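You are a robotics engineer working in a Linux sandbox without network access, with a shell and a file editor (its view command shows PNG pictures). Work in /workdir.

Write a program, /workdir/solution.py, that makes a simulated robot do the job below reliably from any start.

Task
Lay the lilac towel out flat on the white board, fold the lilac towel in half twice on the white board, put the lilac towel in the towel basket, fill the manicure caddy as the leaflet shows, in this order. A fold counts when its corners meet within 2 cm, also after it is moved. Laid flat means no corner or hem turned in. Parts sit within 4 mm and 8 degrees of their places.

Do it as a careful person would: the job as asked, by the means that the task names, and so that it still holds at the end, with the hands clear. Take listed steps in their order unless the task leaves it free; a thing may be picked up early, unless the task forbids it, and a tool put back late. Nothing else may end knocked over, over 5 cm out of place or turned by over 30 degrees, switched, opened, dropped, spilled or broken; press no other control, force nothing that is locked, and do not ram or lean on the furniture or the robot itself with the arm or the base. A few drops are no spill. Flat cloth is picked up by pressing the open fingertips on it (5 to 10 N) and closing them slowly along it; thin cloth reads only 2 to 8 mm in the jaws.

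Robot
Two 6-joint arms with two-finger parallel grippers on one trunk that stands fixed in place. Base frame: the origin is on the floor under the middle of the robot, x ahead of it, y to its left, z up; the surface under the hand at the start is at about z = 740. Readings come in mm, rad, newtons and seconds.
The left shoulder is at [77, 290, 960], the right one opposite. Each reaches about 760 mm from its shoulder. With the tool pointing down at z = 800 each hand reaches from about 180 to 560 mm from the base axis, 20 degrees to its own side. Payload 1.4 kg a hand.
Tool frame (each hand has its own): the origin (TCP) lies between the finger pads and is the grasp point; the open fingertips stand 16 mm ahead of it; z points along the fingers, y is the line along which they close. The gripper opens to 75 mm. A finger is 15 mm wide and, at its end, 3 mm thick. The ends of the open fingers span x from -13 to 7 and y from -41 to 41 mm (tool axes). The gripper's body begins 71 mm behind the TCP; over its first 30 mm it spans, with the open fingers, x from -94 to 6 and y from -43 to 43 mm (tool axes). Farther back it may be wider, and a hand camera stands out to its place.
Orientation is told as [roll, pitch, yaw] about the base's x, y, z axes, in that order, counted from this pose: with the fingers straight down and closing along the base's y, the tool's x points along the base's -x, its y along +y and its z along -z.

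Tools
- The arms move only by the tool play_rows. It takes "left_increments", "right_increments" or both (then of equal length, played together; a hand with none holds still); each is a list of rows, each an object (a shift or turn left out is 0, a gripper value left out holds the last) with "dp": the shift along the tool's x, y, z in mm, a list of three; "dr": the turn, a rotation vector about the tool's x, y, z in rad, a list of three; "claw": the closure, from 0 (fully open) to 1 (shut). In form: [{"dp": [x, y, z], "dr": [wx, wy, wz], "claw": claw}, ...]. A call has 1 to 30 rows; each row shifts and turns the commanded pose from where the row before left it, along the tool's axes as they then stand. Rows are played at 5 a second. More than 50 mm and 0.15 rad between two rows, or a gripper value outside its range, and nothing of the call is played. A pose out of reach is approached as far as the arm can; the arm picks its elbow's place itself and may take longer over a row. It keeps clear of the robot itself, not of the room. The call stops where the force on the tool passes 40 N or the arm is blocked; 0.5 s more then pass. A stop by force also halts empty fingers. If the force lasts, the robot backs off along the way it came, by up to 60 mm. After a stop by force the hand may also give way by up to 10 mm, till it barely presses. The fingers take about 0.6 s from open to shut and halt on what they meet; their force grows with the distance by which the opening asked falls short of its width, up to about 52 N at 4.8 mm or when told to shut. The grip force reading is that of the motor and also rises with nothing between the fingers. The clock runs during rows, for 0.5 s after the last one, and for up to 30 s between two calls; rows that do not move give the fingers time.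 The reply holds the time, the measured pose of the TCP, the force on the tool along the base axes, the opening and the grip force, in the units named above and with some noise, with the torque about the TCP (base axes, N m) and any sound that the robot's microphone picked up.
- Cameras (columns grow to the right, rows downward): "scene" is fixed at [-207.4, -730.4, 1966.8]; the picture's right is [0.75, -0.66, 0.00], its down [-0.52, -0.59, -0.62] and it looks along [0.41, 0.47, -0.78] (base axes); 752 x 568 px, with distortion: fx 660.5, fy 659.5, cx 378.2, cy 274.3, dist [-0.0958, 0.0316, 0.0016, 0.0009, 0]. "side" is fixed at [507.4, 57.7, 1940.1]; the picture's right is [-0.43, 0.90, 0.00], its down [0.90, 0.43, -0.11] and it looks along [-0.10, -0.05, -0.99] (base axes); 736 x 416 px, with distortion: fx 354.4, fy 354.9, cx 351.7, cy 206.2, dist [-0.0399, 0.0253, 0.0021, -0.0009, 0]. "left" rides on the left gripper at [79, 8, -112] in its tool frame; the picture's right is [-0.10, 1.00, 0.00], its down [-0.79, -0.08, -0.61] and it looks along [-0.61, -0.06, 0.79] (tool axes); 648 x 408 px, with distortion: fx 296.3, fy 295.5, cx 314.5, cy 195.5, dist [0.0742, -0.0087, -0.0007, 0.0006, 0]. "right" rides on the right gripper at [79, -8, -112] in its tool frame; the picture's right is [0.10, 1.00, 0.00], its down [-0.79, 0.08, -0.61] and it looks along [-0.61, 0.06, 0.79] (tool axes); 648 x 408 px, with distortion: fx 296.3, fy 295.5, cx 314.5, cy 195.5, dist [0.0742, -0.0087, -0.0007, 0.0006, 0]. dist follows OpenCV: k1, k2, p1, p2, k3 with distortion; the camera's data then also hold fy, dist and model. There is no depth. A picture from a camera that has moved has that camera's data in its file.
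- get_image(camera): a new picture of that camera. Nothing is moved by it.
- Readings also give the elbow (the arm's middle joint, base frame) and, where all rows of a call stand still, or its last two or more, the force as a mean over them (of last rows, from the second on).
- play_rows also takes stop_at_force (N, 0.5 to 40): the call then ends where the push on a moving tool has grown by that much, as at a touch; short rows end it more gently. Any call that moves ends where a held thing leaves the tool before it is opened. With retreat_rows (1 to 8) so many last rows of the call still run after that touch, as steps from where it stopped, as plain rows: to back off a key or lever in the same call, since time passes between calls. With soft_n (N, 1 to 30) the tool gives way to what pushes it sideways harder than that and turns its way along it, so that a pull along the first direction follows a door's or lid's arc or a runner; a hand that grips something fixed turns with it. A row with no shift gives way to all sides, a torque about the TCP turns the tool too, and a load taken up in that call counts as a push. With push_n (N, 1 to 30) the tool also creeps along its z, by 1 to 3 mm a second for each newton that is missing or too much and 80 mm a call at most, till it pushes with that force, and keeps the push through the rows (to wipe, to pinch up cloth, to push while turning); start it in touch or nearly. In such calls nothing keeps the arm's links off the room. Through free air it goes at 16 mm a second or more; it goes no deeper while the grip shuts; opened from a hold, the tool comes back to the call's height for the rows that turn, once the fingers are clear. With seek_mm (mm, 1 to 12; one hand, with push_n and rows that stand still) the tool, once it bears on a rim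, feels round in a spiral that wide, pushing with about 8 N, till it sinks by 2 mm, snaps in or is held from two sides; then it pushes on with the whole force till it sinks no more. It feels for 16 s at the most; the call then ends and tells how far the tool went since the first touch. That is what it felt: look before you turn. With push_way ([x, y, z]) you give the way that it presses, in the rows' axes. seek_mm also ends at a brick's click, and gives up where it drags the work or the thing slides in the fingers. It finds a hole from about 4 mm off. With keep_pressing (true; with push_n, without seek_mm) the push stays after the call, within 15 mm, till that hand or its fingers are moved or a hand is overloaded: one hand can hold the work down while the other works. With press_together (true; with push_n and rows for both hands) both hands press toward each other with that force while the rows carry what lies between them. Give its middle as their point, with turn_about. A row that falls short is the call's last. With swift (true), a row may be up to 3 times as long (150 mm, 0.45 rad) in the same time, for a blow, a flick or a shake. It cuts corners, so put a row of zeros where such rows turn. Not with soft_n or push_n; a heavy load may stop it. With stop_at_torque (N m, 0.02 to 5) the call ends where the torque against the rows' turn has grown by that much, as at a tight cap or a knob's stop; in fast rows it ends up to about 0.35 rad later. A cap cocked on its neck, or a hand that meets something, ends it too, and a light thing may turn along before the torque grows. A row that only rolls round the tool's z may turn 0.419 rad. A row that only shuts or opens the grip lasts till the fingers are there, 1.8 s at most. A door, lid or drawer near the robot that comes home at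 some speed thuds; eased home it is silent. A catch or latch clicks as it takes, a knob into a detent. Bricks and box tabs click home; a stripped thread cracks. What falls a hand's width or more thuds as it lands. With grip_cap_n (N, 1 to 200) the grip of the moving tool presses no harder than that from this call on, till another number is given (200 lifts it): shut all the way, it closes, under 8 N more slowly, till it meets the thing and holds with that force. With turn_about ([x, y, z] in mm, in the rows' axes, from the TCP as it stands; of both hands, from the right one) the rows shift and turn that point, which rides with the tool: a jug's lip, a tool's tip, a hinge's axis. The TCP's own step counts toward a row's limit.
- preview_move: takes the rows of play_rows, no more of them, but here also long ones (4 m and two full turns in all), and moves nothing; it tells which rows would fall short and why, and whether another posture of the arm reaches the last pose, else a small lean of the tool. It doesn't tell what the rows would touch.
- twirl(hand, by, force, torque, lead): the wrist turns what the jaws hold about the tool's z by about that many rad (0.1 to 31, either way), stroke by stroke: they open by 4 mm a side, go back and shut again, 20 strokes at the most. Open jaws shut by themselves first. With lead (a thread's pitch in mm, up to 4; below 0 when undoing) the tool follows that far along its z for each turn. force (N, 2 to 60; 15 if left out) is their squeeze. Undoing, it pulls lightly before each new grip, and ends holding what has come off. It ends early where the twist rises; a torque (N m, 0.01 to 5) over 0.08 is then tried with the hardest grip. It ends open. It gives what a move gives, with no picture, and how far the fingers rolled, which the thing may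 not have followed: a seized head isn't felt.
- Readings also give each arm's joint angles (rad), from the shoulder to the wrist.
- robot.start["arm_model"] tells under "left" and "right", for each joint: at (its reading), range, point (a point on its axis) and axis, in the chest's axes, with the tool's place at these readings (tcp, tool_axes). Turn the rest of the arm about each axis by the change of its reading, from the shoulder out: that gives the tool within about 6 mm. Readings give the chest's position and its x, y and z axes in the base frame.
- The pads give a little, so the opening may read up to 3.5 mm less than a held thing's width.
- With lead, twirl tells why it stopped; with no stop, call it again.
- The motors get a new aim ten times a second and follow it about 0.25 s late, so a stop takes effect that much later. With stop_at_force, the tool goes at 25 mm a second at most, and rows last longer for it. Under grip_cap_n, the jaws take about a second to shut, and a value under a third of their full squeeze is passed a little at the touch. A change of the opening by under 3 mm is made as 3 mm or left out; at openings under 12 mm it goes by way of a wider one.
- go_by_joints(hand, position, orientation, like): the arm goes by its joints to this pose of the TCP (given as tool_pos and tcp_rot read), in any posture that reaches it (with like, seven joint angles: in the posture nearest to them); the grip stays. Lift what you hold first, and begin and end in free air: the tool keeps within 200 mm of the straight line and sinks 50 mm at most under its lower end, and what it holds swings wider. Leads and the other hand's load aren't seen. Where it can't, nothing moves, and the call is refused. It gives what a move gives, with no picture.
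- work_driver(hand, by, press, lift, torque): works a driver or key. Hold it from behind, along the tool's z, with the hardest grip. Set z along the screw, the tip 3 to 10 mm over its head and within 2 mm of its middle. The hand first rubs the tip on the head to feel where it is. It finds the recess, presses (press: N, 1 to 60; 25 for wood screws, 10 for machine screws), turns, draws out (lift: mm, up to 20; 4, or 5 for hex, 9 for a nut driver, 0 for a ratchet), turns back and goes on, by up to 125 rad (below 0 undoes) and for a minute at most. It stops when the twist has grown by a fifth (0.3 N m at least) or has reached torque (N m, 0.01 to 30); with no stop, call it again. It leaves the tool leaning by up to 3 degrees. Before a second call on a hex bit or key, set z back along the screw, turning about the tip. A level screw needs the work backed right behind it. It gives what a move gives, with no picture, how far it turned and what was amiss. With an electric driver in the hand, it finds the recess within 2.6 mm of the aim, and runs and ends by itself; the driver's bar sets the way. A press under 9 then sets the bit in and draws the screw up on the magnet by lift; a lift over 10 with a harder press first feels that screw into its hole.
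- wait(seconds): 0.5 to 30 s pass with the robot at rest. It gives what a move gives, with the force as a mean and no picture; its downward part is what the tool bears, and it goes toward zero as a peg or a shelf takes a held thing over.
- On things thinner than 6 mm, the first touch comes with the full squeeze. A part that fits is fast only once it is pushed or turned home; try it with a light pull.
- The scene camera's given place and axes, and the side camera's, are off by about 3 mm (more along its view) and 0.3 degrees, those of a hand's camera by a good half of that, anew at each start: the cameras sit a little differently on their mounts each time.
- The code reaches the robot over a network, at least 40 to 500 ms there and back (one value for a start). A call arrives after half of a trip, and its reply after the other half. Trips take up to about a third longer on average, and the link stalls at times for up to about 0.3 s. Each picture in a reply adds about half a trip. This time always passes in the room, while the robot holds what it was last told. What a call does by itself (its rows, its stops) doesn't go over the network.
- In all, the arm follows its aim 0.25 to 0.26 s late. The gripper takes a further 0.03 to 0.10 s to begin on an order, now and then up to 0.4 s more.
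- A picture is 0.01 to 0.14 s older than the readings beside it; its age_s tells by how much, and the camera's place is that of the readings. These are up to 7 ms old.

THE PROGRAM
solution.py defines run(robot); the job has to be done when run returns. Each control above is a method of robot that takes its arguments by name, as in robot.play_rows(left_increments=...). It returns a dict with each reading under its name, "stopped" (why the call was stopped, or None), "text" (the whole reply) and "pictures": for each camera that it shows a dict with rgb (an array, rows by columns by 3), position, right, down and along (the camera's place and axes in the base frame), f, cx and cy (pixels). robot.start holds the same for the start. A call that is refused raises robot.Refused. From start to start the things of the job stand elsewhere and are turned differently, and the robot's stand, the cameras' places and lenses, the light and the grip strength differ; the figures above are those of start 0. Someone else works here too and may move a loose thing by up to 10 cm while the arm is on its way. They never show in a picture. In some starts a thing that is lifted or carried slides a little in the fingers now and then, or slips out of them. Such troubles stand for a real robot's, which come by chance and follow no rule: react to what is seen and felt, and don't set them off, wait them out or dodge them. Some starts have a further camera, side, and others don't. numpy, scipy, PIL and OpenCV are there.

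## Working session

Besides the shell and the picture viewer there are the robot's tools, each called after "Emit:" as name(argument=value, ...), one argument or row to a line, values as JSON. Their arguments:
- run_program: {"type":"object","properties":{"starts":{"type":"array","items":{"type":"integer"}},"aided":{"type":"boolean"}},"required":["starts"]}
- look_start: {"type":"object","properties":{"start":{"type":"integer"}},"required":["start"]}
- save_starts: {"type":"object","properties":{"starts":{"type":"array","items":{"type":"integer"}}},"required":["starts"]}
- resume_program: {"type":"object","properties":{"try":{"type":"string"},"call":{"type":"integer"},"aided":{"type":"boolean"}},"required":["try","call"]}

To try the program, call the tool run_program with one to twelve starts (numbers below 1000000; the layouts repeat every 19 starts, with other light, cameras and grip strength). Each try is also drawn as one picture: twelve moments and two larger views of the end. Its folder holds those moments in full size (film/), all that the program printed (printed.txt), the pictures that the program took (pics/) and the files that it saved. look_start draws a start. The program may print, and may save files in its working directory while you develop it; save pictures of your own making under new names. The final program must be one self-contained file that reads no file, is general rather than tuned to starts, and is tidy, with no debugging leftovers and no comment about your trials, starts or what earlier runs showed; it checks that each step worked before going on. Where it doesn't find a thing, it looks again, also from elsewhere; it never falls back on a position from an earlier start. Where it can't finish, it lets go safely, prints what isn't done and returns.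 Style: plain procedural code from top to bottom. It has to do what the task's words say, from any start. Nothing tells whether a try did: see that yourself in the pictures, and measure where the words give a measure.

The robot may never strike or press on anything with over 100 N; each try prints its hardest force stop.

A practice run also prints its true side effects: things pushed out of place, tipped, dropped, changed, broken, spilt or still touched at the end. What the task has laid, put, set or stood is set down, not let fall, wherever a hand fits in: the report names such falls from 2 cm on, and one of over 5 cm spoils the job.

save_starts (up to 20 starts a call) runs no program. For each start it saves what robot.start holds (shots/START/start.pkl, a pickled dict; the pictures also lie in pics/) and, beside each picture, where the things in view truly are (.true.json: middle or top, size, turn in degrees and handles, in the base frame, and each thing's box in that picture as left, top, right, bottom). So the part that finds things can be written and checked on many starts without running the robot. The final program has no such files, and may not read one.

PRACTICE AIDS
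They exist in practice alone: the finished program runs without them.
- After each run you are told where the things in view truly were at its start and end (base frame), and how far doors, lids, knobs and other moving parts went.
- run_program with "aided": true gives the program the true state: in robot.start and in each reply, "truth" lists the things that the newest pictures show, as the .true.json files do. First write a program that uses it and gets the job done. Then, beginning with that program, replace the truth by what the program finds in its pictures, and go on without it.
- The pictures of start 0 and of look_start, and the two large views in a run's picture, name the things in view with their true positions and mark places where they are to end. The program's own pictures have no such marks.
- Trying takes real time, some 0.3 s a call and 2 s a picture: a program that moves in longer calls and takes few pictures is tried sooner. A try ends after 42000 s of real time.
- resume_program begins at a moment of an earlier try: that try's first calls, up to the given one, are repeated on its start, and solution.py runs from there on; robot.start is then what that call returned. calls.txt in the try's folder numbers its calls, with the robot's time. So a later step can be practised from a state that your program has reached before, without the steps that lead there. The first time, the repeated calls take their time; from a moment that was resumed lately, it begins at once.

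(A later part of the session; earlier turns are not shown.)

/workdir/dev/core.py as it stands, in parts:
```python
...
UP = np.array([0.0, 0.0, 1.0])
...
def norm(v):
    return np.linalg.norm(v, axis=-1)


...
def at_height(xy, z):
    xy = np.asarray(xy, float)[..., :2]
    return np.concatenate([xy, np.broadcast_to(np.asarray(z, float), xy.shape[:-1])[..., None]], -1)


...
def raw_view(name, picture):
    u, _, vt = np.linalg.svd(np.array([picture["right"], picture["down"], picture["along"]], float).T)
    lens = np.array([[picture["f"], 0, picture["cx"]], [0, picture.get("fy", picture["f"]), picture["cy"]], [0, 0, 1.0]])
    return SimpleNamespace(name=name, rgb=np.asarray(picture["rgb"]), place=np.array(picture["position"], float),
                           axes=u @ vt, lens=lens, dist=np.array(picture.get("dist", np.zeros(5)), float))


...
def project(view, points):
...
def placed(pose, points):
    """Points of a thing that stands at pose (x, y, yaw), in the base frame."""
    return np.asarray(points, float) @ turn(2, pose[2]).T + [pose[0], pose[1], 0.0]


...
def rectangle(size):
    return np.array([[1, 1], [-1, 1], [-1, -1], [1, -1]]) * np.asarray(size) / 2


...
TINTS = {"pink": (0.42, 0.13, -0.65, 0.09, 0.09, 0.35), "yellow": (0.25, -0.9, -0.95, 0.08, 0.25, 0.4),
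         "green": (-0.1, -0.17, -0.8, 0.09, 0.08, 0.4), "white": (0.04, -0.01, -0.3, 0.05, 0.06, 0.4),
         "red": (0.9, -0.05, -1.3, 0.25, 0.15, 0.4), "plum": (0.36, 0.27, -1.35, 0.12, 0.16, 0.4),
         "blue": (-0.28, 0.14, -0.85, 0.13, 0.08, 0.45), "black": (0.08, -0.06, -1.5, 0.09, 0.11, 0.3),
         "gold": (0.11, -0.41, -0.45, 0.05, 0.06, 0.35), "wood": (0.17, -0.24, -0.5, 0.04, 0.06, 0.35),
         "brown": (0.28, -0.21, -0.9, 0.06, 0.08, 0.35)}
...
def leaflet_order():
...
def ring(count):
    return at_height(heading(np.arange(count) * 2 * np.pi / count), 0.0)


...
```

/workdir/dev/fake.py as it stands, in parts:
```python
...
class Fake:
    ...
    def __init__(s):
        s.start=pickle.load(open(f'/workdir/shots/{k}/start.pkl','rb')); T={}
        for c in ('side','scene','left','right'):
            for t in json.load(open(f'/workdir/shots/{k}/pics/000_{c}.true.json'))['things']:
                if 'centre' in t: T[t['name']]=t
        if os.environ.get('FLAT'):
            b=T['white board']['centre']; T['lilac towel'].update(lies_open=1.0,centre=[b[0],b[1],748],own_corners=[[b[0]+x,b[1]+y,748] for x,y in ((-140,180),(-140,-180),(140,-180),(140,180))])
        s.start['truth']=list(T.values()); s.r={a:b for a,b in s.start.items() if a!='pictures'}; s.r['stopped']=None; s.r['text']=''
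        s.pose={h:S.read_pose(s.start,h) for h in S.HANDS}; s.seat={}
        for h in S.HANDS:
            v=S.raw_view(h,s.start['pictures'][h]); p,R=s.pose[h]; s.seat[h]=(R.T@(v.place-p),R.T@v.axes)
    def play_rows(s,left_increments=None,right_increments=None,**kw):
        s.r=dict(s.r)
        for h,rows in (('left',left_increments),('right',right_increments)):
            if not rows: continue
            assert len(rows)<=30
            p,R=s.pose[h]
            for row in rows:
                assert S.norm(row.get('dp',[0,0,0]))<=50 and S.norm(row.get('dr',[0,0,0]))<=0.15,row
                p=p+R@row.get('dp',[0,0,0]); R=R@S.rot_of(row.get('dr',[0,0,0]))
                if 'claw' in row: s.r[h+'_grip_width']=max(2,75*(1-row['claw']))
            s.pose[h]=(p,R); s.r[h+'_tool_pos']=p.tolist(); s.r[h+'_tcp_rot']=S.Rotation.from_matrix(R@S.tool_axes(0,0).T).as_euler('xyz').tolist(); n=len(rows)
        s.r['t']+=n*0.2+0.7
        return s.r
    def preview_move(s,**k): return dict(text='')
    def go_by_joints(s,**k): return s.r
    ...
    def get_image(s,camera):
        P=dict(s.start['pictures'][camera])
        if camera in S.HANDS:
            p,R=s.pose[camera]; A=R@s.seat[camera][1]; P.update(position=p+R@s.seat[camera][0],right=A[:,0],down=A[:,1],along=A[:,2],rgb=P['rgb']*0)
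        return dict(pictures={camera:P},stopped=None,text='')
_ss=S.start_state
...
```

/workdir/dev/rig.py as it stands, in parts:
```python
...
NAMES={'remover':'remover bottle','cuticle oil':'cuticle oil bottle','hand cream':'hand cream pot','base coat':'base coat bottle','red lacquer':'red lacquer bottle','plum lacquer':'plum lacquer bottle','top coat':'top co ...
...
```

```bash
cd /workdir; python3 - <<'EOF'
import json
for c in ('scene',):
    for t in json.load(open('shots/0/pics/000_%s.true.json'%c))['things']: print({k:v for k,v in t.items() if k!='box'})
EOF
python3 - <<'EOF'
s=open('/workdir/dev/fake.py').read()
s=s.replace("rgb=P['rgb']*0)","rgb=P['rgb'])\n        P['rgb']=s.render(S.raw_view(camera,P))")
s=s.replace("return dict(pictures={camera:P},stopped=None,text='')","return dict(pictures={camera:P},stopped=None,text='',truth=list(s.T.values()))")
s=s.replace("s.start['truth']=list(T.values());","s.T=T; s.held=None; s.B=S.leaflet_order(); s.start['truth']=list(T.values());")
s=s.replace("""                if 'claw' in row: s.r[h+'_grip_width']=max(2,75*(1-row['claw']))
""","""                if 'claw' in row: s.r[h+'_grip_width']=s.jaws(h,p,R,75*(1-row['claw']))
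                if s.held and h=='left':
                    b,off,w=s.held; f=p+R@off; s.T[S.NAMES[b.name]]['centre']=(np.r_[f[:2],max(f[2],743)]+[0,0,b.height/2]).tolist(); s.axis=R@s.ax
""")
s=s.replace("    def preview_move","""    def foot(s,b): t=s.T[S.NAMES[b.name]]; return np.array(t['centre'])-[0,0,b.height/2]
    def jaws(s,h,p,R,w):
        if h!='left': return max(2,w)
        if s.held:
            if w<=s.held[2]: return s.held[2]
            t=s.T[S.NAMES[s.held[0].name]]; t['centre'][2]=(748 if t['centre'][1]>s.T['white board']['centre'][1]+230 else 745)+s.held[0].height/2; s.held=None
        for b in s.B:
            f=s.foot(b); th=2*(b.cap if p[2]-f[2]>b.neck else b.radius)
            if S.norm((p-f)[:2])<8 and p[2]-f[2]<b.height and w<th: s.held=(b,(f-p)@R,th); s.ax=S.UP@R; return th
        return max(2,w)
    def render(s,v):
        W=np.array([220.,205,185]); col=lambda n: tuple(map(float,W*np.exp(S.TINTS[n][2]-(S.TINTS[n][0]+S.TINTS[n][1])/3+np.array([S.TINTS[n][0],0,S.TINTS[n][1]]))))
        im=np.zeros(v.rgb.shape,np.uint8); im[:]=(190,140,85)
        def poly(P,c,dense=True):
            P=np.asarray(P,float)
            if dense: P=np.concatenate([np.linspace(a,b,40) for a,b in zip(P,np.roll(P,-1,0))])
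            L=(P-v.place)@v.axes; P=P[(L[:,2]>15)&(S.norm(L[:,:2])<1.48*L[:,2])]
            if len(P)>2: q=np.int32(S.project(v,P)*16); S.cv2.fillPoly(im,[q if dense else S.cv2.convexHull(q)],c,S.cv2.LINE_8,4)
        pose=lambda t,d=0: [*t['centre'][:2],np.radians(t['yaw']+d)]
        poly(S.placed(pose(s.T['white board'],90),S.at_height(S.rectangle(S.BOARD_SIZE),745)),tuple(W))
        poly(s.T['lilac towel'].get('shape',s.T['lilac towel']['own_corners']),(170,125,175))
        k=s.T['towel basket']; kp=[*k['centre'][:2],np.radians((k['yaw']+45)%90-45)]
        poly(S.placed(kp,S.at_height(S.rectangle((280,240)),784)),(70,45,30)); poly(S.placed(kp,S.at_height(S.rectangle((248,208)),745)),(170,135,90))
        c=pose(s.T['manicure caddy']); poly(S.placed(c,S.at_height(S.rectangle(S.CADDY_SIZE),766)),col('wood'))
        for b in s.B: poly(S.placed(c,S.at_height(b.socket,766)+S.ring(32)*(b.radius+1.2)),col(b.tint),False)
        for b in sorted(s.B,key=lambda b:-S.norm((s.foot(b)-v.place)[:2])):
            f=s.foot(b); ax=s.axis if s.held and s.held[0] is b else S.UP
            for (r,lo,hi),t in zip(b.tiers,(b.tint,b.cap_tint)):
                if f[2]>746 and not s.held or (s.held and s.held[0] is not b and f[2]>746): lo=max(lo,18)
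                poly(np.concatenate([f+S.ring(32)*r+z*ax for z in (lo,hi)]),tuple(0.85*x for x in col(t)) if lo<30 else col(t),False)
        return im
    def preview_move""")
s=s.replace("        s.pose={h:","        s.start['pictures']={n:dict(p) for n,p in s.start['pictures'].items()}\n        s.pose={h:")
s=s.replace("    def play_rows","        for n,p in s.start['pictures'].items(): p['rgb']=s.render(S.raw_view(n,p))\n    def play_rows",1)
s=s.replace("        s.r['t']+=n*0.2+0.7\n","        s.r['t']+=n*0.2+0.7; s.r['truth']=list(s.T.values())\n")
open('/workdir/dev/fake.py','w').write(s)
EOF
time RUN=12 python3 dev/fake.py 3; cat /tmp/fake_start3/res.txt | cut -c1-200| tail -50
```

```text
{'name': 'lilac towel', 'centre': [522.0, -68.0, 763.0], 'corners': [[434.0, -114.0, 748.0], [614.0, -173.0, 760.0], [615.0, -25.0, 778.0], [435.0, 19.0, 751.0]], 'top_z': 805.0, 'own_corners': [[450.0, 14.0, 748.0], [434.0, -114.0, 748.0], [596.0, -112.0, 748.0], [537.0, 18.0, 748.0]], 'lies_open': 0.31}
{'name': 'white board', 'top': [480.0, -68.0, 744.0], 'size': [440.0, 360.0], 'yaw': -91.0}
{'name': 'towel basket', 'top': [441.0, -447.0, 745.0], 'size': [208.0, 248.0], 'yaw': -94.0}
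{'name': 'manicure caddy', 'centre': [568.0, 299.0, 753.0], 'size': [184.0, 112.0, 26.0], 'yaw': -86.0, 'tilt': 0, 'foot_top_z': [740.0, 766.0]}
{'name': 'base coat bottle', 'centre': [343.0, 276.0, 780.0], 'size': [27.0, 27.0, 72.0], 'yaw': -90.0, 'tilt': 0, 'foot_top_z': [744.0, 816.0]}
{'name': 'red lacquer bottle', 'centre': [323.0, 384.0, 780.0], 'size': [27.0, 27.0, 72.0], 'yaw': 168.0, 'tilt': 0, 'foot_top_z': [744.0, 816.0]}
{'name': 'plum lacquer bottle', 'centre': [291.0, 256.0, 776.0], 'size': [27.0, 27.0, 72.0], 'yaw': -20.0, 'tilt': 0, 'foot_top_z': [740.0, 812.0]}
{'name': 'top coat bottle', 'centre': [390.0, 433.0, 776.0], 'size': [27.0, 27.0, 72.0], 'yaw': 117.0, 'tilt': 0, 'foot_top_z': [740.0, 812.0]}
{'name': 'remover bottle', 'centre': [414.0, 230.0, 789.0], 'size': [40.0, 40.0, 90.0], 'yaw': -90.0, 'tilt': 0, 'foot_top_z': [744.0, 834.0]}
{'name': 'cuticle oil bottle', 'centre': [397.0, 367.0, 785.0], 'size': [32.0, 32.0, 82.0], 'yaw': 113.0, 'tilt': 0, 'foot_top_z': [744.0, 826.0]}
{'name': 'hand cream pot', 'centre': [414.0, 305.0, 771.0], 'size': [46.0, 46.0, 54.0], 'yaw': -90.0, 'tilt': 0, 'foot_top_z': [744.0, 798.0]}
{'name': 'white board', 'centre': [480.0, -68.0, 742.0], 'size': [440.0, 360.0, 5.0], 'yaw': -91.0, 'tilt': 0, 'foot_top_z': [740.0, 745.0]}
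{'name': 'bottle tray', 'centre': [380.0, 305.0, 744.0], 'size': [225.0, 150.0, 8.0], 'yaw': -90.0, 'tilt': 0, 'foot_top_z': [740.0, 748.0]}
{'name': 'towel basket', 'centre': [441.0, -447.0, 762.0], 'size': [240.0, 280.0, 44.0], 'yaw': -94.0, 'tilt': 0, 'foot_top_z': [740.0, 784.0]}
      look_with_bottle cuticle oil #38-39 t=69+0 (True, True, 'belief', [-119.0, -28.8, 78.2], 'true', ([-116.3, -28.7, 76.9], 0))
      look_with_bottle cuticle oil #40-41 t=73+0 (True, True, 'belief', [8.5, 1.4, 20.7], 'true', ([10.1, 1.7, 18.0], 0))
      look_with_bottle cuticle oil #44-45 t=82+0 (True, True, 'belief', [-8.1, -1.1, -20.9], 'true', ([-3.5, 0.0, -23.0], 0))
      look_with_bottle cuticle oil #46-47 t=84+0 (True, True, 'belief', [11.9, 1.8, 11.9], 'true', ([15.1, 2.5, 8.1], 0))
      look_with_bottle cuticle oil #50-51 t=92+0 (True, True, 'belief', [-5.1, -0.5, -21.0], 'true', ([-2.1, 0.4, -23.0], 0))
    seat_bottle cuticle oil #37-53 t=67+29 (True, ([-2.1, 0.4, -18.0], 0))
  fill_socket cuticle oil #30-53 t=55+42 
    take_bottle hand cream #53-60 t=96+13 (True, 'hold', 45, 'lean 0.85 tilt 0.2', 46.0, 0.1)
      look_with_bottle hand cream #61-62 t=112+0 (True, True, 'belief', [-87.4, -96.3, 77.8], 'true', ([-85.3, -95.3, 77.6], 0))
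      look_with_bottle hand cream #63-64 t=116+0 (True, True, 'belief', [2.5, 4.5, 12.0], 'true', ([3.1, 5.1, 8.7], 0))
      look_with_bottle hand cream #67-68 t=125+0 (True, False, 'belief', [-3.5, 1.6, -31.3], 'true', ([-3.4, 1.3, -23.0], 0))
    seat_bottle hand cream #60-70 t=109+19 (True, ([-3.4, 1.3, -18.0], 0))
  fill_socket hand cream #53-70 t=96+32 
    take_bottle base coat #70-78 t=129+14 (True, 'hold', 62, 'lean 0.40 tilt 0.2', 15.4, 0.1)
      look_with_bottle base coat #79-80 t=146+0 (True, True, 'belief', [-58.6, -3.9, 81.6], 'true', ([-56.0, -3.8, 79.9], 0))
      look_with_bottle base coat #81-82 t=149+0 (True, True, 'belief', [10.6, 0.8, 17.2], 'true', ([10.8, 1.1, 16.7], 0))
      look_with_bottle base coat #85-86 t=157+0 (True, True, 'belief', [-8.0, -0.2, -20.0], 'true', ([-3.7, -0.4, -23.0], 0))
      look_with_bottle base coat #87-88 t=159+0 (True, True, 'belief', [10.4, 0.7, 13.4], 'true', ([14.3, 1.0, 9.2], 0))
      look_with_bottle base coat #91-92 t=168+0 (True, True, 'belief', [-13.4, -0.5, -19.1], 'true', ([-1.0, -0.6, -23.0], 0))
      look_with_bottle base coat #93-94 t=170+0 (True, True, 'belief', [21.2, 0.9, 13.4], 'true', ([24.6, 1.3, 8.5], 0))
      look_with_bottle base coat #97-98 t=179+0 (True, True, 'belief', [-14.5, -0.6, -18.7], 'true', ([-3.0, -0.5, -23.0], 0))
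      look_with_bottle base coat #99-100 t=181+0 (True, True, 'belief', [21.7, 1.1, 12.0], 'true', ([24.3, 1.5, 7.3], 0))
      look_with_bottle base coat #103-104 t=190+0 (True, True, 'belief', [-14.8, -0.6, -18.7], 'true', ([-3.6, -0.6, -23.0], 0))
      look_with_bottle base coat #105-106 t=192+0 (True, True, 'belief', [21.0, 1.0, 12.3], 'true', ([23.9, 1.4, 7.5], 0))
      look_with_bottle base coat #109-110 t=201+0 (True, True, 'belief', [-14.1, -0.6, -18.9], 'true', ([-3.2, -0.6, -23.0], 0))
      look_with_bottle base coat #111-112 t=203+0 (True, True, 'belief', [20.9, 1.0, 12.1], 'true', ([23.5, 1.4, 7.5], 0))
      look_with_bottle base coat #115-116 t=212+0 (True, True, 'belief', [-14.6, -0.5, -18.7], 'true', ([-3.3, -0.6, -23.0], 0))
    seat_bottle base coat #78-117 t=143+71 (False, ([0.8, -0.3, 95.6], 0))
    stand_bottle base coat #117-123 t=215+12 ([-193.4, -313.2, -21.0], 0)
    survey_kit #123-137 t=227+27 ([-0.4, -1.9], [5, 2, 4, None, 1, 0, 0])
Traceback (most recent call last):
  File "/workdir/solution.py", line 1458, in experiment
    body(st)
    ~~~~^^^^
  File "/workdir/solution.py", line 1517, in body
    fill_caddy(st); park(st,['left'])
    ~~~~~~~~~~^^^^
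  File "/workdir/solution.py", line 1481, in outer
    try: r = inner(st, *a, **k)
             ~~~~~^^^^^^^^^^^^^
  File "/workdir/solution.py", line 1334, in fill_caddy
    fill_socket(st, bottle)
    ~~~~~~~~~~~^^^^^^^^^^^^
  File "/workdir/solution.py", line 1481, in outer
    try: r = inner(st, *a, **k)
             ~~~~~^^^^^^^^^^^^^
  File "/workdir/solution.py", line 1312, in fill_socket
    raise GiveUp(f"the {bottle.name} is not seen standing anywhere")
sol.GiveUp: the base coat is not seen standing anywhere

real	0m20.148s
user	0m20.280s
sys	0m0.516s
```

Emit:
run_program(
  starts=[19,20,21,22,23,24,26,27,29,30,32,34],
  aided=true,
)

```text
start 19: the program ran to its end; ended at 277 s after 141 calls; force stops 0; side effects: none; picture: runs/012_start19/film.png
truly, at the start (base frame, mm): lilac towel middle [522.0, -68.0, 763.0], its own corners [[450.0, 14.0, 748.0], [434.0, -114.0, 748.0], [596.0, -112.0, 748.0], [537.0, 18.0, 748.0]], 31% lying open; white board top [480.0, -68.0, 744.0], turned -91.0 degrees; towel basket top [441.0, -447.0, 745.0], turned -94.0 degrees; manicure caddy middle [568.0, 299.0, 753.0], turned -86.0 degrees; base coat bottle middle [343.0, 276.0, 780.0], turned -90.0 degrees; red lacquer bottle middle [323.0, 384.0, 780.0], turned 168.0 degrees; plum lacquer bottle middle [291.0, 256.0, 776.0], turned -20.0 degrees; top coat bottle middle [390.0, 433.0, 776.0], turned 117.0 degrees; remover bottle middle [414.0, 230.0, 789.0], turned -90.0 degrees; cuticle oil bottle middle [397.0, 367.0, 785.0], turned 113.0 degrees; hand cream pot middle [414.0, 305.0, 771.0], turned -90.0 degrees; bottle tray middle [380.0, 305.0, 744.0], turned -90.0 degrees; white board middle [480.0, -68.0, 742.0], turned -91.0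 degrees
truly, at the end (base frame, mm): lilac towel middle [522.0, -68.0, 763.0], its own corners [[450.0, 14.0, 748.0], [434.0, -114.0, 748.0], [596.0, -112.0, 748.0], [537.0, 18.0, 748.0]], 31% lying open; white board top [480.0, -68.0, 744.0], turned -91.0 degrees; towel basket top [441.0, -447.0, 745.0], turned -94.0 degrees; manicure caddy middle [557.0, 299.0, 753.0], turned -84.0 degrees; base coat bottle middle [524.0, 365.0, 784.0], turned -89.0 degrees; red lacquer bottle middle [529.0, 319.0, 784.0], turned 129.0 degrees; plum lacquer bottle middle [534.0, 274.0, 784.0], turned -19.0 degrees; top coat bottle middle [539.0, 228.0, 784.0], turned 87.0 degrees; remover bottle middle [578.0, 360.0, 793.0], turned -51.0 degrees; cuticle oil bottle middle [583.0, 302.0, 789.0], turned 84.0 degrees; hand cream pot middle [591.0, 242.0, 775.0], turned -148.0 degrees; bottle tray middle [380.0, 305.0, 744.0], turned -90.0 degrees; towel basket middle [441.0, -447.0, 762.0], turned -94.0 degrees; white board middle [480.0, -68.0, 742.0], turned -91.0 degrees

start 20: the program ran to its end; ended at 266 s after 132 calls; force stops 0; side effects: none; picture: runs/012_start20/film.png
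truly, at the start (base frame, mm): lilac towel middle [448.0, -27.0, 763.0], its own corners [[374.0, 53.0, 748.0], [361.0, -75.0, 748.0], [522.0, -69.0, 748.0], [461.0, 60.0, 748.0]], 31% lying open; white board top [405.0, -27.0, 744.0], turned -90.0 degrees; towel basket top [371.0, -391.0, 745.0], turned -92.0 degrees; manicure caddy middle [530.0, 380.0, 753.0], turned -172.0 degrees; base coat bottle middle [293.0, 326.0, 780.0], turned -90.0 degrees; red lacquer bottle middle [293.0, 440.0, 780.0], turned -90.0 degrees; plum lacquer bottle middle [293.0, 269.0, 780.0], turned -90.0 degrees; top coat bottle middle [241.0, 402.0, 776.0], turned 34.0 degrees; remover bottle middle [364.0, 280.0, 789.0], turned -90.0 degrees; cuticle oil bottle middle [342.0, 447.0, 785.0], turned 130.0 degrees; hand cream pot middle [364.0, 355.0, 771.0], turned -90.0 degrees; bottle tray middle [330.0, 355.0, 744.0], turned -90.0 degrees; white board middle [405.0, -27.0, 742.0], turned -90.0 degrees; towel basket middle [371.0, -391.0, 762.0], turned -92.0 degrees
truly, at the end (base frame, mm): lilac towel middle [448.0, -27.0, 763.0], its own corners [[374.0, 53.0, 748.0], [361.0, -75.0, 748.0], [522.0, -69.0, 748.0], [461.0, 60.0, 748.0]], 31% lying open; white board top [405.0, -27.0, 744.0], turned -90.0 degrees; towel basket top [371.0, -391.0, 745.0], turned -92.0 degrees; manicure caddy middle [522.0, 379.0, 753.0], turned -173.0 degrees; base coat bottle middle [587.0, 412.0, 784.0], turned -90.0 degrees; red lacquer bottle middle [541.0, 408.0, 784.0], turned -120.0 degrees; plum lacquer bottle middle [496.0, 402.0, 784.0], turned -52.0 degrees; top coat bottle middle [450.0, 396.0, 784.0], turned 13.0 degrees; remover bottle middle [586.0, 361.0, 793.0], turned -52.0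 degrees; cuticle oil bottle middle [525.0, 353.0, 789.0], turned 109.0 degrees; hand cream pot middle [465.0, 347.0, 775.0], turned -94.0 degrees; towel basket middle [371.0, -391.0, 762.0], turned -92.0 degrees; bottle tray middle [330.0, 355.0, 744.0], turned -90.0 degrees; white board middle [405.0, -27.0, 742.0], turned -90.0 degrees

start 21: the program ran to its end; ended at 264 s after 132 calls; force stops 0; side effects: none; picture: runs/012_start21/film.png
truly, at the start (base frame, mm): lilac towel middle [450.0, 54.0, 763.0], its own corners [[376.0, 133.0, 748.0], [364.0, 5.0, 748.0], [525.0, 12.0, 748.0], [462.0, 141.0, 748.0]], 31% lying open; white board top [408.0, 53.0, 744.0], turned -89.0 degrees; towel basket top [387.0, -353.0, 745.0], turned -86.0 degrees; manicure caddy middle [548.0, 429.0, 753.0], turned -100.0 degrees; base coat bottle middle [293.0, 376.0, 780.0], turned -90.0 degrees; red lacquer bottle middle [346.0, 413.0, 780.0], turned -111.0 degrees; plum lacquer bottle middle [293.0, 319.0, 780.0], turned -90.0 degrees; top coat bottle middle [293.0, 433.0, 780.0], turned -90.0 degrees; remover bottle middle [364.0, 330.0, 789.0], turned -90.0 degrees; cuticle oil bottle middle [237.0, 400.0, 781.0], turned 127.0 degrees; hand cream pot middle [363.0, 476.0, 771.0], turned 28.0 degrees; white board middle [408.0, 53.0, 742.0], turned -89.0 degrees; bottle tray middle [331.0, 405.0, 744.0], turned -90.0 degrees; towel basket middle [387.0, -353.0, 762.0], turned -86.0 degrees
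truly, at the end (base frame, mm): lilac towel middle [450.0, 54.0, 763.0], its own corners [[376.0, 133.0, 748.0], [364.0, 5.0, 748.0], [525.0, 12.0, 748.0], [462.0, 141.0, 748.0]], 31% lying open; white board top [408.0, 53.0, 744.0], turned -89.0 degrees; towel basket top [387.0, -353.0, 745.0], turned -86.0 degrees; manicure caddy middle [536.0, 423.0, 753.0], turned -99.0 degrees; base coat bottle middle [522.0, 495.0, 784.0], turned -135.0 degrees; red lacquer bottle middle [514.0, 449.0, 784.0], turned -63.0 degrees; plum lacquer bottle middle [506.0, 404.0, 784.0], turned -65.0 degrees; top coat bottle middle [499.0, 358.0, 784.0], turned -146.0 degrees; remover bottle middle [573.0, 477.0, 793.0], turned -78.0 degrees; cuticle oil bottle middle [562.0, 418.0, 789.0], turned 66.0 degrees; hand cream pot middle [553.0, 358.0, 775.0], turned 46.0 degrees; towel basket middle [387.0, -353.0, 762.0], turned -86.0 degrees; bottle tray middle [331.0, 405.0, 744.0], turned -90.0 degrees; white board middle [408.0, 53.0, 742.0], turned -89.0 degrees

start 22: the program ran to its end; ended at 273 s after 139 calls; force stops 0; side effects: none; picture: runs/012_start22/film.png
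truly, at the start (base frame, mm): lilac towel middle [573.0, -79.0, 763.0], its own corners [[499.0, 2.0, 748.0], [486.0, -127.0, 748.0], [648.0, -121.0, 748.0], [586.0, 8.0, 748.0]], 31% lying open; white board top [531.0, -79.0, 744.0], turned -90.0 degrees; towel basket top [483.0, -445.0, 745.0], turned -94.0 degrees; manicure caddy middle [627.0, 321.0, 753.0], turned -83.0 degrees; base coat bottle middle [393.0, 276.0, 780.0], turned -90.0 degrees; red lacquer bottle middle [382.0, 378.0, 780.0], turned 76.0 degrees; plum lacquer bottle middle [393.0, 219.0, 780.0], turned -90.0 degrees; top coat bottle middle [341.0, 229.0, 776.0], turned -116.0 degrees; remover bottle middle [464.0, 230.0, 789.0], turned -90.0 degrees; cuticle oil bottle middle [464.0, 380.0, 785.0], turned -90.0 degrees; hand cream pot middle [455.0, 301.0, 771.0], turned -100.0 degrees; white board middle [531.0, -79.0, 742.0], turned -90.0 degrees; bottle tray middle [430.0, 305.0, 744.0], turned -90.0 degrees; towel basket middle [483.0, -445.0, 762.0], turned -94.0 degrees
truly, at the end (base frame, mm): lilac towel middle [573.0, -79.0, 763.0], its own corners [[499.0, 2.0, 748.0], [486.0, -127.0, 748.0], [648.0, -121.0, 748.0], [586.0, 8.0, 748.0]], 31% lying open; white board top [531.0, -79.0, 744.0], turned -90.0 degrees; towel basket top [483.0, -445.0, 745.0], turned -94.0 degrees; manicure caddy middle [615.0, 319.0, 753.0], turned -82.0 degrees; base coat bottle middle [581.0, 385.0, 784.0], turned -100.0 degrees; red lacquer bottle middle [587.0, 340.0, 784.0], turned 38.0 degrees; plum lacquer bottle middle [594.0, 294.0, 784.0], turned -90.0 degrees; top coat bottle middle [600.0, 248.0, 784.0], turned -113.0 degrees; remover bottle middle [634.0, 381.0, 793.0], turned -34.0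 degrees; cuticle oil bottle middle [643.0, 322.0, 789.0], turned -95.0 degrees; hand cream pot middle [651.0, 263.0, 775.0], turned -53.0 degrees; bottle tray middle [430.0, 305.0, 744.0], turned -90.0 degrees; towel basket middle [483.0, -445.0, 762.0], turned -94.0 degrees; white board middle [531.0, -79.0, 742.0], turned -90.0 degrees

start 23: the program ran to its end; ended at 257 s after 134 calls; force stops 0; side effects: none; picture: runs/012_start23/film.png
truly, at the start (base frame, mm): lilac towel middle [429.0, 81.0, 763.0], its own corners [[354.0, 160.0, 748.0], [344.0, 32.0, 748.0], [505.0, 41.0, 748.0], [441.0, 168.0, 748.0]], 31% lying open; white board top [387.0, 80.0, 744.0], turned -89.0 degrees; towel basket top [334.0, -305.0, 745.0], turned -86.0 degrees; manicure caddy middle [436.0, 485.0, 753.0], turned 89.0 degrees; base coat bottle middle [243.0, 426.0, 780.0], turned -90.0 degrees; red lacquer bottle middle [229.0, 583.0, 776.0], turned -81.0 degrees; plum lacquer bottle middle [243.0, 369.0, 780.0], turned -90.0 degrees; top coat bottle middle [269.0, 516.0, 780.0], turned 107.0 degrees; remover bottle middle [314.0, 380.0, 789.0], turned -90.0 degrees; cuticle oil bottle middle [314.0, 530.0, 785.0], turned -90.0 degrees; hand cream pot middle [327.0, 445.0, 771.0], turned 149.0 degrees; bottle tray middle [280.0, 455.0, 744.0], turned -90.0 degrees; white board middle [387.0, 80.0, 742.0], turned -89.0 degrees; towel basket middle [334.0, -305.0, 762.0], turned -86.0 degrees; manicure leaflet middle [716.0, 424.0, 873.0], turned -88.0 degrees
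truly, at the end (base frame, mm): lilac towel middle [429.0, 81.0, 763.0], its own corners [[354.0, 160.0, 748.0], [344.0, 32.0, 748.0], [505.0, 41.0, 748.0], [441.0, 168.0, 748.0]], 31% lying open; white board top [387.0, 80.0, 744.0], turned -89.0 degrees; towel basket top [334.0, -305.0, 745.0], turned -86.0 degrees; manicure caddy middle [430.0, 484.0, 753.0], turned 88.0 degrees; base coat bottle middle [452.0, 413.0, 784.0], turned -132.0 degrees; red lacquer bottle middle [454.0, 459.0, 784.0], turned -114.0 degrees; plum lacquer bottle middle [456.0, 505.0, 784.0], turned -106.0 degrees; top coat bottle middle [458.0, 551.0, 784.0], turned 104.0 degrees; remover bottle middle [401.0, 423.0, 793.0], turned -121.0 degrees; cuticle oil bottle middle [404.0, 485.0, 789.0], turned -107.0 degrees; hand cream pot middle [406.0, 544.0, 775.0], turned 179.0 degrees; towel basket middle [334.0, -305.0, 762.0], turned -86.0 degrees; bottle tray middle [280.0, 454.0, 744.0], turned -90.0 degrees; white board middle [387.0, 80.0, 742.0], turned -89.0 degrees

start 24: the program ran to its end; ended at 134 s after 63 calls; force stops 0; side effects: none; picture: runs/012_start24/film.png
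truly, at the start (base frame, mm): lilac towel middle [538.0, -16.0, 763.0], its own corners [[464.0, 64.0, 748.0], [452.0, -65.0, 748.0], [613.0, -57.0, 748.0], [550.0, 71.0, 748.0]], 31% lying open; white board top [496.0, -16.0, 744.0], turned -89.0 degrees; towel basket top [433.0, -405.0, 745.0], turned -92.0 degrees; manicure caddy middle [569.0, 372.0, 753.0], turned -78.0 degrees; base coat bottle middle [347.0, 372.0, 780.0], turned -98.0 degrees; red lacquer bottle middle [290.0, 369.0, 776.0], turned -26.0 degrees; plum lacquer bottle middle [293.0, 229.0, 776.0], turned -88.0 degrees; top coat bottle middle [335.0, 279.0, 780.0], turned 42.0 degrees; remover bottle middle [414.0, 280.0, 789.0], turned -90.0 degrees; cuticle oil bottle middle [423.0, 416.0, 785.0], turned 45.0 degrees; hand cream pot middle [414.0, 355.0, 771.0], turned -90.0 degrees; bottle tray middle [380.0, 355.0, 744.0], turned -90.0 degrees; white board middle [496.0, -16.0, 742.0], turned -89.0 degrees; towel basket middle [433.0, -405.0, 762.0], turned -92.0 degrees
truly, at the end (base frame, mm): lilac towel middle [538.0, -16.0, 763.0], its own corners [[464.0, 64.0, 748.0], [452.0, -65.0, 748.0], [613.0, -57.0, 748.0], [550.0, 71.0, 748.0]], 31% lying open; white board top [496.0, -16.0, 744.0], turned -89.0 degrees; towel basket top [433.0, -405.0, 745.0], turned -92.0 degrees; manicure caddy middle [562.0, 372.0, 753.0], turned -76.0 degrees; base coat bottle middle [347.0, 372.0, 780.0], turned -98.0 degrees; red lacquer bottle middle [290.0, 369.0, 776.0], turned -26.0 degrees; plum lacquer bottle middle [293.0, 229.0, 776.0], turned -88.0 degrees; top coat bottle middle [335.0, 279.0, 780.0], turned 42.0 degrees; remover bottle middle [573.0, 435.0, 793.0], turned -45.0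 degrees; cuticle oil bottle middle [587.0, 379.0, 789.0], turned 30.0 degrees; hand cream pot middle [602.0, 320.0, 775.0], turned -148.0 degrees; manicure leaflet middle [841.0, 251.0, 873.0], turned -79.0 degrees; bottle tray middle [380.0, 355.0, 744.0], turned -90.0 degrees; towel basket middle [433.0, -405.0, 762.0], turned -92.0 degrees; white board middle [496.0, -16.0, 742.0], turned -89.0 degrees

start 26: the program ran to its end; ended at 574 s after 260 calls; force stops 0; side effects: none; picture: runs/012_start26/film.png
truly, at the start (base frame, mm): lilac towel middle [507.0, 34.0, 763.0], its own corners [[433.0, 114.0, 748.0], [421.0, -14.0, 748.0], [582.0, -8.0, 748.0], [520.0, 121.0, 748.0]], 31% lying open; white board top [465.0, 34.0, 744.0], turned -90.0 degrees; towel basket top [429.0, -352.0, 745.0], turned -96.0 degrees; manicure caddy middle [569.0, 476.0, 753.0], turned -65.0 degrees; base coat bottle middle [305.0, 278.0, 776.0], turned -97.0 degrees; red lacquer bottle middle [289.0, 498.0, 776.0], turned 81.0 degrees; plum lacquer bottle middle [343.0, 319.0, 780.0], turned -90.0 degrees; top coat bottle middle [343.0, 433.0, 780.0], turned -90.0 degrees; remover bottle middle [414.0, 330.0, 789.0], turned -90.0 degrees; cuticle oil bottle middle [414.0, 480.0, 785.0], turned -90.0 degrees; hand cream pot middle [427.0, 419.0, 771.0], turned -23.0 degrees; bottle tray middle [381.0, 405.0, 744.0], turned -90.0 degrees; white board middle [465.0, 34.0, 742.0], turned -90.0 degrees; towel basket middle [429.0, -352.0, 762.0], turned -96.0 degrees
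truly, at the end (base frame, mm): lilac towel middle [507.0, 34.0, 763.0], its own corners [[433.0, 114.0, 748.0], [421.0, -14.0, 748.0], [582.0, -8.0, 748.0], [520.0, 121.0, 748.0]], 31% lying open; white board top [465.0, 34.0, 744.0], turned -90.0 degrees; towel basket top [429.0, -352.0, 745.0], turned -96.0 degrees; manicure caddy middle [550.0, 460.0, 753.0], turned -57.0 degrees; base coat bottle middle [458.0, 186.0, 781.0], turned -131.0 degrees; red lacquer bottle middle [289.0, 498.0, 776.0], turned 81.0 degrees; plum lacquer bottle middle [342.0, 318.0, 780.0], turned -89.0 degrees; top coat bottle middle [341.0, 432.0, 780.0], turned -89.0 degrees; remover bottle middle [539.0, 525.0, 793.0], turned -75.0 degrees; cuticle oil bottle middle [572.0, 475.0, 789.0], turned -101.0 degrees; hand cream pot middle [605.0, 426.0, 775.0], turned -68.0 degrees; towel basket middle [429.0, -352.0, 762.0], turned -96.0 degrees; manicure leaflet middle [796.0, 321.0, 873.0], turned -84.0 degrees; bottle tray middle [379.0, 404.0, 744.0], turned -89.0 degrees

start 27: the program ran to its end; ended at 324 s after 153 calls; force stops 0; side effects: none; picture: runs/012_start27/film.png
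truly, at the start (base frame, mm): lilac towel middle [522.0, 90.0, 763.0], its own corners [[449.0, 170.0, 748.0], [436.0, 42.0, 748.0], [597.0, 48.0, 748.0], [536.0, 177.0, 748.0]], 31% lying open; white board top [480.0, 90.0, 744.0], turned -90.0 degrees; towel basket top [437.0, -302.0, 745.0], turned -92.0 degrees; manicure caddy middle [592.0, 502.0, 753.0], turned -106.0 degrees; base coat bottle middle [290.0, 343.0, 776.0], turned 102.0 degrees; red lacquer bottle middle [354.0, 532.0, 780.0], turned -163.0 degrees; plum lacquer bottle middle [332.0, 370.0, 780.0], turned -93.0 degrees; top coat bottle middle [343.0, 484.0, 780.0], turned -90.0 degrees; remover bottle middle [414.0, 380.0, 789.0], turned -90.0 degrees; cuticle oil bottle middle [414.0, 530.0, 785.0], turned -90.0 degrees; hand cream pot middle [414.0, 455.0, 771.0], turned -90.0 degrees; bottle tray middle [380.0, 455.0, 744.0], turned -90.0 degrees; white board middle [480.0, 90.0, 742.0], turned -90.0 degrees; towel basket middle [437.0, -302.0, 762.0], turned -92.0 degrees
truly, at the end (base frame, mm): lilac towel middle [522.0, 90.0, 763.0], its own corners [[449.0, 170.0, 748.0], [436.0, 42.0, 748.0], [597.0, 48.0, 748.0], [536.0, 177.0, 748.0]], 31% lying open; white board top [480.0, 90.0, 744.0], turned -90.0 degrees; towel basket top [437.0, -302.0, 745.0], turned -92.0 degrees; manicure caddy middle [573.0, 495.0, 753.0], turned -105.0 degrees; base coat bottle middle [565.0, 569.0, 784.0], turned 16.0 degrees; red lacquer bottle middle [554.0, 524.0, 784.0], turned -164.0 degrees; plum lacquer bottle middle [541.0, 479.0, 784.0], turned -59.0 degrees; top coat bottle middle [530.0, 434.0, 784.0], turned -152.0 degrees; remover bottle middle [613.0, 546.0, 793.0], turned -111.0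 degrees; cuticle oil bottle middle [599.0, 488.0, 789.0], turned -96.0 degrees; hand cream pot middle [584.0, 429.0, 775.0], turned -78.0 degrees; towel basket middle [437.0, -302.0, 762.0], turned -92.0 degrees; bottle tray middle [380.0, 455.0, 744.0], turned -90.0 degrees; white board middle [480.0, 90.0, 742.0], turned -90.0 degrees

start 29: the program ran to its end; ended at 127 s after 63 calls; force stops 0; side effects: none; picture: runs/012_start29/film.png
truly, at the start (base frame, mm): lilac towel middle [418.0, -63.0, 763.0], its own corners [[352.0, 23.0, 748.0], [328.0, -103.0, 748.0], [489.0, -111.0, 748.0], [439.0, 23.0, 748.0]], 32% lying open; white board top [376.0, -59.0, 744.0], turned -95.0 degrees; towel basket top [350.0, -435.0, 745.0], turned -90.0 degrees; manicure caddy middle [506.0, 326.0, 753.0], turned -100.0 degrees; base coat bottle middle [191.0, 377.0, 776.0], turned -135.0 degrees; red lacquer bottle middle [226.0, 290.0, 780.0], turned 101.0 degrees; plum lacquer bottle middle [243.0, 219.0, 780.0], turned -90.0 degrees; top coat bottle middle [250.0, 369.0, 780.0], turned -110.0 degrees; remover bottle middle [314.0, 230.0, 789.0], turned -90.0 degrees; cuticle oil bottle middle [305.0, 397.0, 785.0], turned -64.0 degrees; hand cream pot middle [314.0, 305.0, 771.0], turned -90.0 degrees; white board middle [376.0, -59.0, 742.0], turned -95.0 degrees; bottle tray middle [280.0, 305.0, 744.0], turned -90.0 degrees; towel basket middle [350.0, -435.0, 762.0], turned -90.0 degrees
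truly, at the end (base frame, mm): lilac towel middle [418.0, -63.0, 763.0], its own corners [[352.0, 23.0, 748.0], [328.0, -103.0, 748.0], [489.0, -111.0, 748.0], [439.0, 23.0, 748.0]], 32% lying open; white board top [376.0, -59.0, 744.0], turned -95.0 degrees; towel basket top [350.0, -435.0, 745.0], turned -90.0 degrees; manicure caddy middle [502.0, 326.0, 753.0], turned -99.0 degrees; base coat bottle middle [191.0, 377.0, 776.0], turned -135.0 degrees; red lacquer bottle middle [226.0, 290.0, 780.0], turned 101.0 degrees; plum lacquer bottle middle [243.0, 219.0, 780.0], turned -90.0 degrees; top coat bottle middle [250.0, 369.0, 780.0], turned -110.0 degrees; remover bottle middle [538.0, 380.0, 793.0], turned -49.0 degrees; cuticle oil bottle middle [528.0, 323.0, 789.0], turned -103.0 degrees; hand cream pot middle [519.0, 263.0, 775.0], turned -153.0 degrees; manicure leaflet middle [738.0, 205.0, 873.0], turned -88.0 degrees; towel basket middle [350.0, -435.0, 762.0], turned -90.0 degrees; bottle tray middle [280.0, 305.0, 744.0], turned -90.0 degrees; white board middle [376.0, -59.0, 742.0], turned -95.0 degrees; mounting plate middle [390.0, 310.0, 501.0], turned -90.0 degrees

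start 30: the program ran to its end; ended at 269 s after 129 calls; force stops 0; side effects: none; picture: runs/012_start30/film.png
truly, at the start (base frame, mm): lilac towel middle [533.0, 35.0, 763.0], its own corners [[460.0, 115.0, 748.0], [447.0, -13.0, 748.0], [608.0, -7.0, 748.0], [546.0, 122.0, 748.0]], 31% lying open; white board top [491.0, 35.0, 744.0], turned -90.0 degrees; towel basket top [435.0, -350.0, 745.0], turned -93.0 degrees; manicure caddy middle [551.0, 392.0, 753.0], turned -89.0 degrees; base coat bottle middle [323.0, 380.0, 780.0], turned 106.0 degrees; red lacquer bottle middle [343.0, 490.0, 780.0], turned -90.0 degrees; plum lacquer bottle middle [343.0, 319.0, 780.0], turned -90.0 degrees; top coat bottle middle [343.0, 433.0, 780.0], turned -90.0 degrees; remover bottle middle [414.0, 330.0, 789.0], turned -90.0 degrees; cuticle oil bottle middle [401.0, 459.0, 785.0], turned 100.0 degrees; hand cream pot middle [414.0, 405.0, 771.0], turned -90.0 degrees; bottle tray middle [380.0, 405.0, 744.0], turned -90.0 degrees; white board middle [491.0, 35.0, 742.0], turned -90.0 degrees; towel basket middle [435.0, -350.0, 762.0], turned -93.0 degrees
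truly, at the end (base frame, mm): lilac towel middle [533.0, 35.0, 763.0], its own corners [[460.0, 115.0, 748.0], [447.0, -13.0, 748.0], [608.0, -7.0, 748.0], [546.0, 122.0, 748.0]], 31% lying open; white board top [491.0, 35.0, 744.0], turned -90.0 degrees; towel basket top [435.0, -350.0, 745.0], turned -93.0 degrees; manicure caddy middle [542.0, 389.0, 753.0], turned -87.0 degrees; base coat bottle middle [512.0, 457.0, 784.0], turned 74.0 degrees; red lacquer bottle middle [515.0, 412.0, 784.0], turned -144.0 degrees; plum lacquer bottle middle [517.0, 366.0, 784.0], turned -115.0 degrees; top coat bottle middle [520.0, 320.0, 784.0], turned -130.0 degrees; remover bottle middle [567.0, 449.0, 793.0], turned -45.0 degrees; cuticle oil bottle middle [568.0, 391.0, 789.0], turned 35.0 degrees; hand cream pot middle [572.0, 330.0, 775.0], turned -45.0 degrees; bottle tray middle [380.0, 405.0, 744.0], turned -90.0 degrees; towel basket middle [435.0, -350.0, 762.0], turned -93.0 degrees; white board middle [491.0, 35.0, 742.0], turned -90.0 degrees

start 32: the program ran to its end; ended at 321 s after 155 calls; force stops 0; side effects: none; picture: runs/012_start32/film.png
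truly, at the start (base frame, mm): lilac towel middle [430.0, -9.0, 763.0], its own corners [[355.0, 69.0, 748.0], [345.0, -59.0, 748.0], [506.0, -49.0, 748.0], [441.0, 78.0, 748.0]], 31% lying open; white board top [388.0, -10.0, 744.0], turned -88.0 degrees; towel basket top [323.0, -389.0, 745.0], turned -91.0 degrees; manicure caddy middle [498.0, 423.0, 753.0], turned 83.0 degrees; base coat bottle middle [191.0, 249.0, 776.0], turned 126.0 degrees; red lacquer bottle middle [243.0, 440.0, 780.0], turned -90.0 degrees; plum lacquer bottle middle [243.0, 269.0, 780.0], turned -90.0 degrees; top coat bottle middle [243.0, 383.0, 780.0], turned -90.0 degrees; remover bottle middle [314.0, 280.0, 789.0], turned -90.0 degrees; cuticle oil bottle middle [314.0, 430.0, 785.0], turned -90.0 degrees; hand cream pot middle [314.0, 355.0, 771.0], turned -90.0 degrees; white board middle [388.0, -10.0, 742.0], turned -88.0 degrees; bottle tray middle [280.0, 355.0, 744.0], turned -90.0 degrees; towel basket middle [323.0, -389.0, 762.0], turned -91.0 degrees
truly, at the end (base frame, mm): lilac towel middle [430.0, -9.0, 763.0], its own corners [[355.0, 69.0, 748.0], [345.0, -59.0, 748.0], [506.0, -49.0, 748.0], [441.0, 78.0, 748.0]], 31% lying open; white board top [388.0, -10.0, 744.0], turned -88.0 degrees; towel basket top [323.0, -389.0, 745.0], turned -91.0 degrees; manicure caddy middle [494.0, 423.0, 753.0], turned 82.0 degrees; base coat bottle middle [510.0, 332.0, 781.0], turned 1.0 degrees; red lacquer bottle middle [516.0, 396.0, 784.0], turned -98.0 degrees; plum lacquer bottle middle [523.0, 442.0, 784.0], turned 4.0 degrees; top coat bottle middle [528.0, 487.0, 784.0], turned -132.0 degrees; remover bottle middle [461.0, 365.0, 793.0], turned -53.0 degrees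; cuticle oil bottle middle [468.0, 425.0, 789.0], turned -100.0 degrees; hand cream pot middle [476.0, 485.0, 775.0], turned -55.0 degrees; towel basket middle [323.0, -389.0, 762.0], turned -91.0 degrees; manicure leaflet middle [709.0, 305.0, 873.0], turned -94.0 degrees; bottle tray middle [280.0, 355.0, 744.0], turned -90.0 degrees; white board middle [388.0, -10.0, 742.0], turned -88.0 degrees

start 34: the program ran to its end; ended at 378 s after 185 calls; force stops 0; side effects: none; picture: runs/012_start34/film.png
truly, at the start (base frame, mm): lilac towel middle [569.0, 2.0, 763.0], its own corners [[496.0, 82.0, 748.0], [483.0, -46.0, 748.0], [644.0, -41.0, 748.0], [583.0, 88.0, 748.0]], 31% lying open; white board top [527.0, 2.0, 744.0], turned -90.0 degrees; towel basket top [499.0, -406.0, 745.0], turned -89.0 degrees; manicure caddy middle [628.0, 373.0, 753.0], turned -80.0 degrees; base coat bottle middle [393.0, 326.0, 780.0], turned -90.0 degrees; red lacquer bottle middle [393.0, 440.0, 780.0], turned -90.0 degrees; plum lacquer bottle middle [393.0, 269.0, 780.0], turned -90.0 degrees; top coat bottle middle [388.0, 396.0, 780.0], turned -118.0 degrees; remover bottle middle [464.0, 280.0, 789.0], turned -90.0 degrees; cuticle oil bottle middle [482.0, 447.0, 785.0], turned 5.0 degrees; hand cream pot middle [464.0, 355.0, 771.0], turned -90.0 degrees; bottle tray middle [430.0, 355.0, 744.0], turned -90.0 degrees; white board middle [527.0, 2.0, 742.0], turned -90.0 degrees
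truly, at the end (base frame, mm): lilac towel middle [569.0, 2.0, 763.0], its own corners [[496.0, 82.0, 748.0], [483.0, -46.0, 748.0], [644.0, -41.0, 748.0], [583.0, 88.0, 748.0]], 31% lying open; white board top [527.0, 2.0, 744.0], turned -90.0 degrees; towel basket top [499.0, -406.0, 745.0], turned -89.0 degrees; manicure caddy middle [593.0, 360.0, 753.0], turned -66.0 degrees; base coat bottle middle [393.0, 326.0, 780.0], turned -90.0 degrees; red lacquer bottle middle [393.0, 440.0, 780.0], turned -90.0 degrees; plum lacquer bottle middle [393.0, 269.0, 780.0], turned -90.0 degrees; top coat bottle middle [388.0, 396.0, 780.0], turned -118.0 degrees; remover bottle middle [594.0, 426.0, 793.0], turned -33.0 degrees; cuticle oil bottle middle [617.0, 371.0, 789.0], turned -7.0 degrees; hand cream pot middle [642.0, 316.0, 775.0], turned -137.0 degrees; manicure leaflet middle [880.0, 306.0, 873.0], turned -88.0 degrees; bottle tray middle [430.0, 355.0, 744.0], turned -90.0 degrees; towel basket middle [499.0, -406.0, 762.0], turned -89.0 degrees; white board middle [527.0, 2.0, 742.0], turned -90.0 degrees
```

```bash
cd /workdir/runs; for k in 24 29 26 34 32; do echo == $k; grep -v "look_with" 012_start$k/res.txt | grep -v '^  File\|^    ~\|^    try\|\^\^' | cut -c1-170 | tail -14; done
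```

```text
== 24
  fill_socket remover #13-31 t=30+37 
    take_bottle cuticle oil #31-37 t=68+12 (True, 'hold', 73, 'lean 0.35 tilt 0.2', 16.7, 26.8)
    seat_bottle cuticle oil #37-47 t=80+20 (True, ([-0.2, 0.7, -18.0], 0))
  fill_socket cuticle oil #31-47 t=68+32 
    take_bottle hand cream #47-53 t=100+13 (True, 'hold', 45, 'lean 0.45 tilt 0.2', 44.9, 26.3)
    seat_bottle hand cream #53-63 t=113+21 (True, ([0.3, -0.1, -18.0], 0))
  fill_socket hand cream #47-63 t=100+34 
Traceback (most recent call last):
<run_path>.GiveUp: there is no room to grip the base coat

== 29
  fill_socket remover #13-31 t=28+35 
    take_bottle cuticle oil #31-37 t=64+13 (True, 'hold', 73, 'lean 0.20 tilt 0.2', 16.6, 26.9)
    seat_bottle cuticle oil #37-47 t=76+19 (True, ([0.3, 1.1, -18.0], 0))
  fill_socket cuticle oil #31-47 t=64+32 
    take_bottle hand cream #47-53 t=95+13 (True, 'hold', 45, 'lean 0.20 tilt 0.2', 45.2, 26.4)
    seat_bottle hand cream #53-63 t=108+19 (True, ([0.7, 0.3, -18.0], 0))
  fill_socket hand cream #47-63 t=95+32 
Traceback (most recent call last):
<run_path>.GiveUp: there is no room to grip the base coat

== 26
    take_bottle hand cream #186-193 t=417+15 (True, 'hold', 45, 'lean 0.45 tilt 0.2', 45.0, 25.9)
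    seat_bottle hand cream #193-203 t=432+21 (True, ([0.5, 2.2, -18.0], 0))
  fill_socket hand cream #186-203 t=417+36 
    take_bottle base coat #203-211 t=453+17 (True, 'hold', 62, 'lean 0.20 tilt 0.2', 15.0, 25.7)
    seat_bottle base coat #211-246 t=469+71 (False, ([-3.6, -2.7, 79.0], 8))
    stand_bottle base coat #246-252 t=540+13 ([-32.6, -317.7, -21.0], 0)
    survey_kit #252-260 t=554+20 ([2.4, 1.5], [2, 2, 2, 400, 3, 3, 3])
Traceback (most recent call last):
<run_path>.GiveUp: there is no room to grip the base coat

== 34
  fill_socket remover #13-149 t=29+282 
    take_bottle cuticle oil #149-157 t=311+14 (True, 'hold', 73, 'lean 0.45 tilt 0.2', 16.7, 26.9)
    seat_bottle cuticle oil #157-167 t=325+18 (True, ([0.2, 0.4, -18.0], 0))
  fill_socket cuticle oil #149-167 t=311+33 
    take_bottle hand cream #167-175 t=344+15 (True, 'hold', 45, 'lean 0.55 tilt 0.2', 45.1, 28.6)
    seat_bottle hand cream #175-185 t=359+19 (True, ([0.8, 0.2, -18.0], 0))
  fill_socket hand cream #167-185 t=344+34 
Traceback (most recent call last):
<run_path>.GiveUp: there is no room to grip the base coat

== 32
    seat_bottle top coat #129-139 t=262+20 (True, ([-1.3, -0.7, -18.0], 0))
  fill_socket top coat #121-139 t=246+35 
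  in_socket base coat #141-141 t=285+0 (1, ([-0.1, -19.1, -21.0], 76))
  in_socket base coat #143-143 t=289+0 (2, ([-0.1, -19.1, -21.0], 76))
  in_socket base coat #145-145 t=296+0 (3, ([-0.1, -19.1, -21.0], 76))
  in_socket base coat #147-147 t=302+0 (4, ([-0.1, -19.1, -21.0], 76))
  survey_kit #147-155 t=302+19 ([-2.9, 4.3], [6, 6, 6, 220, 5, 5, 6])
Traceback (most recent call last):
<run_path>.GiveUp: there is no room to grip the base coat
```

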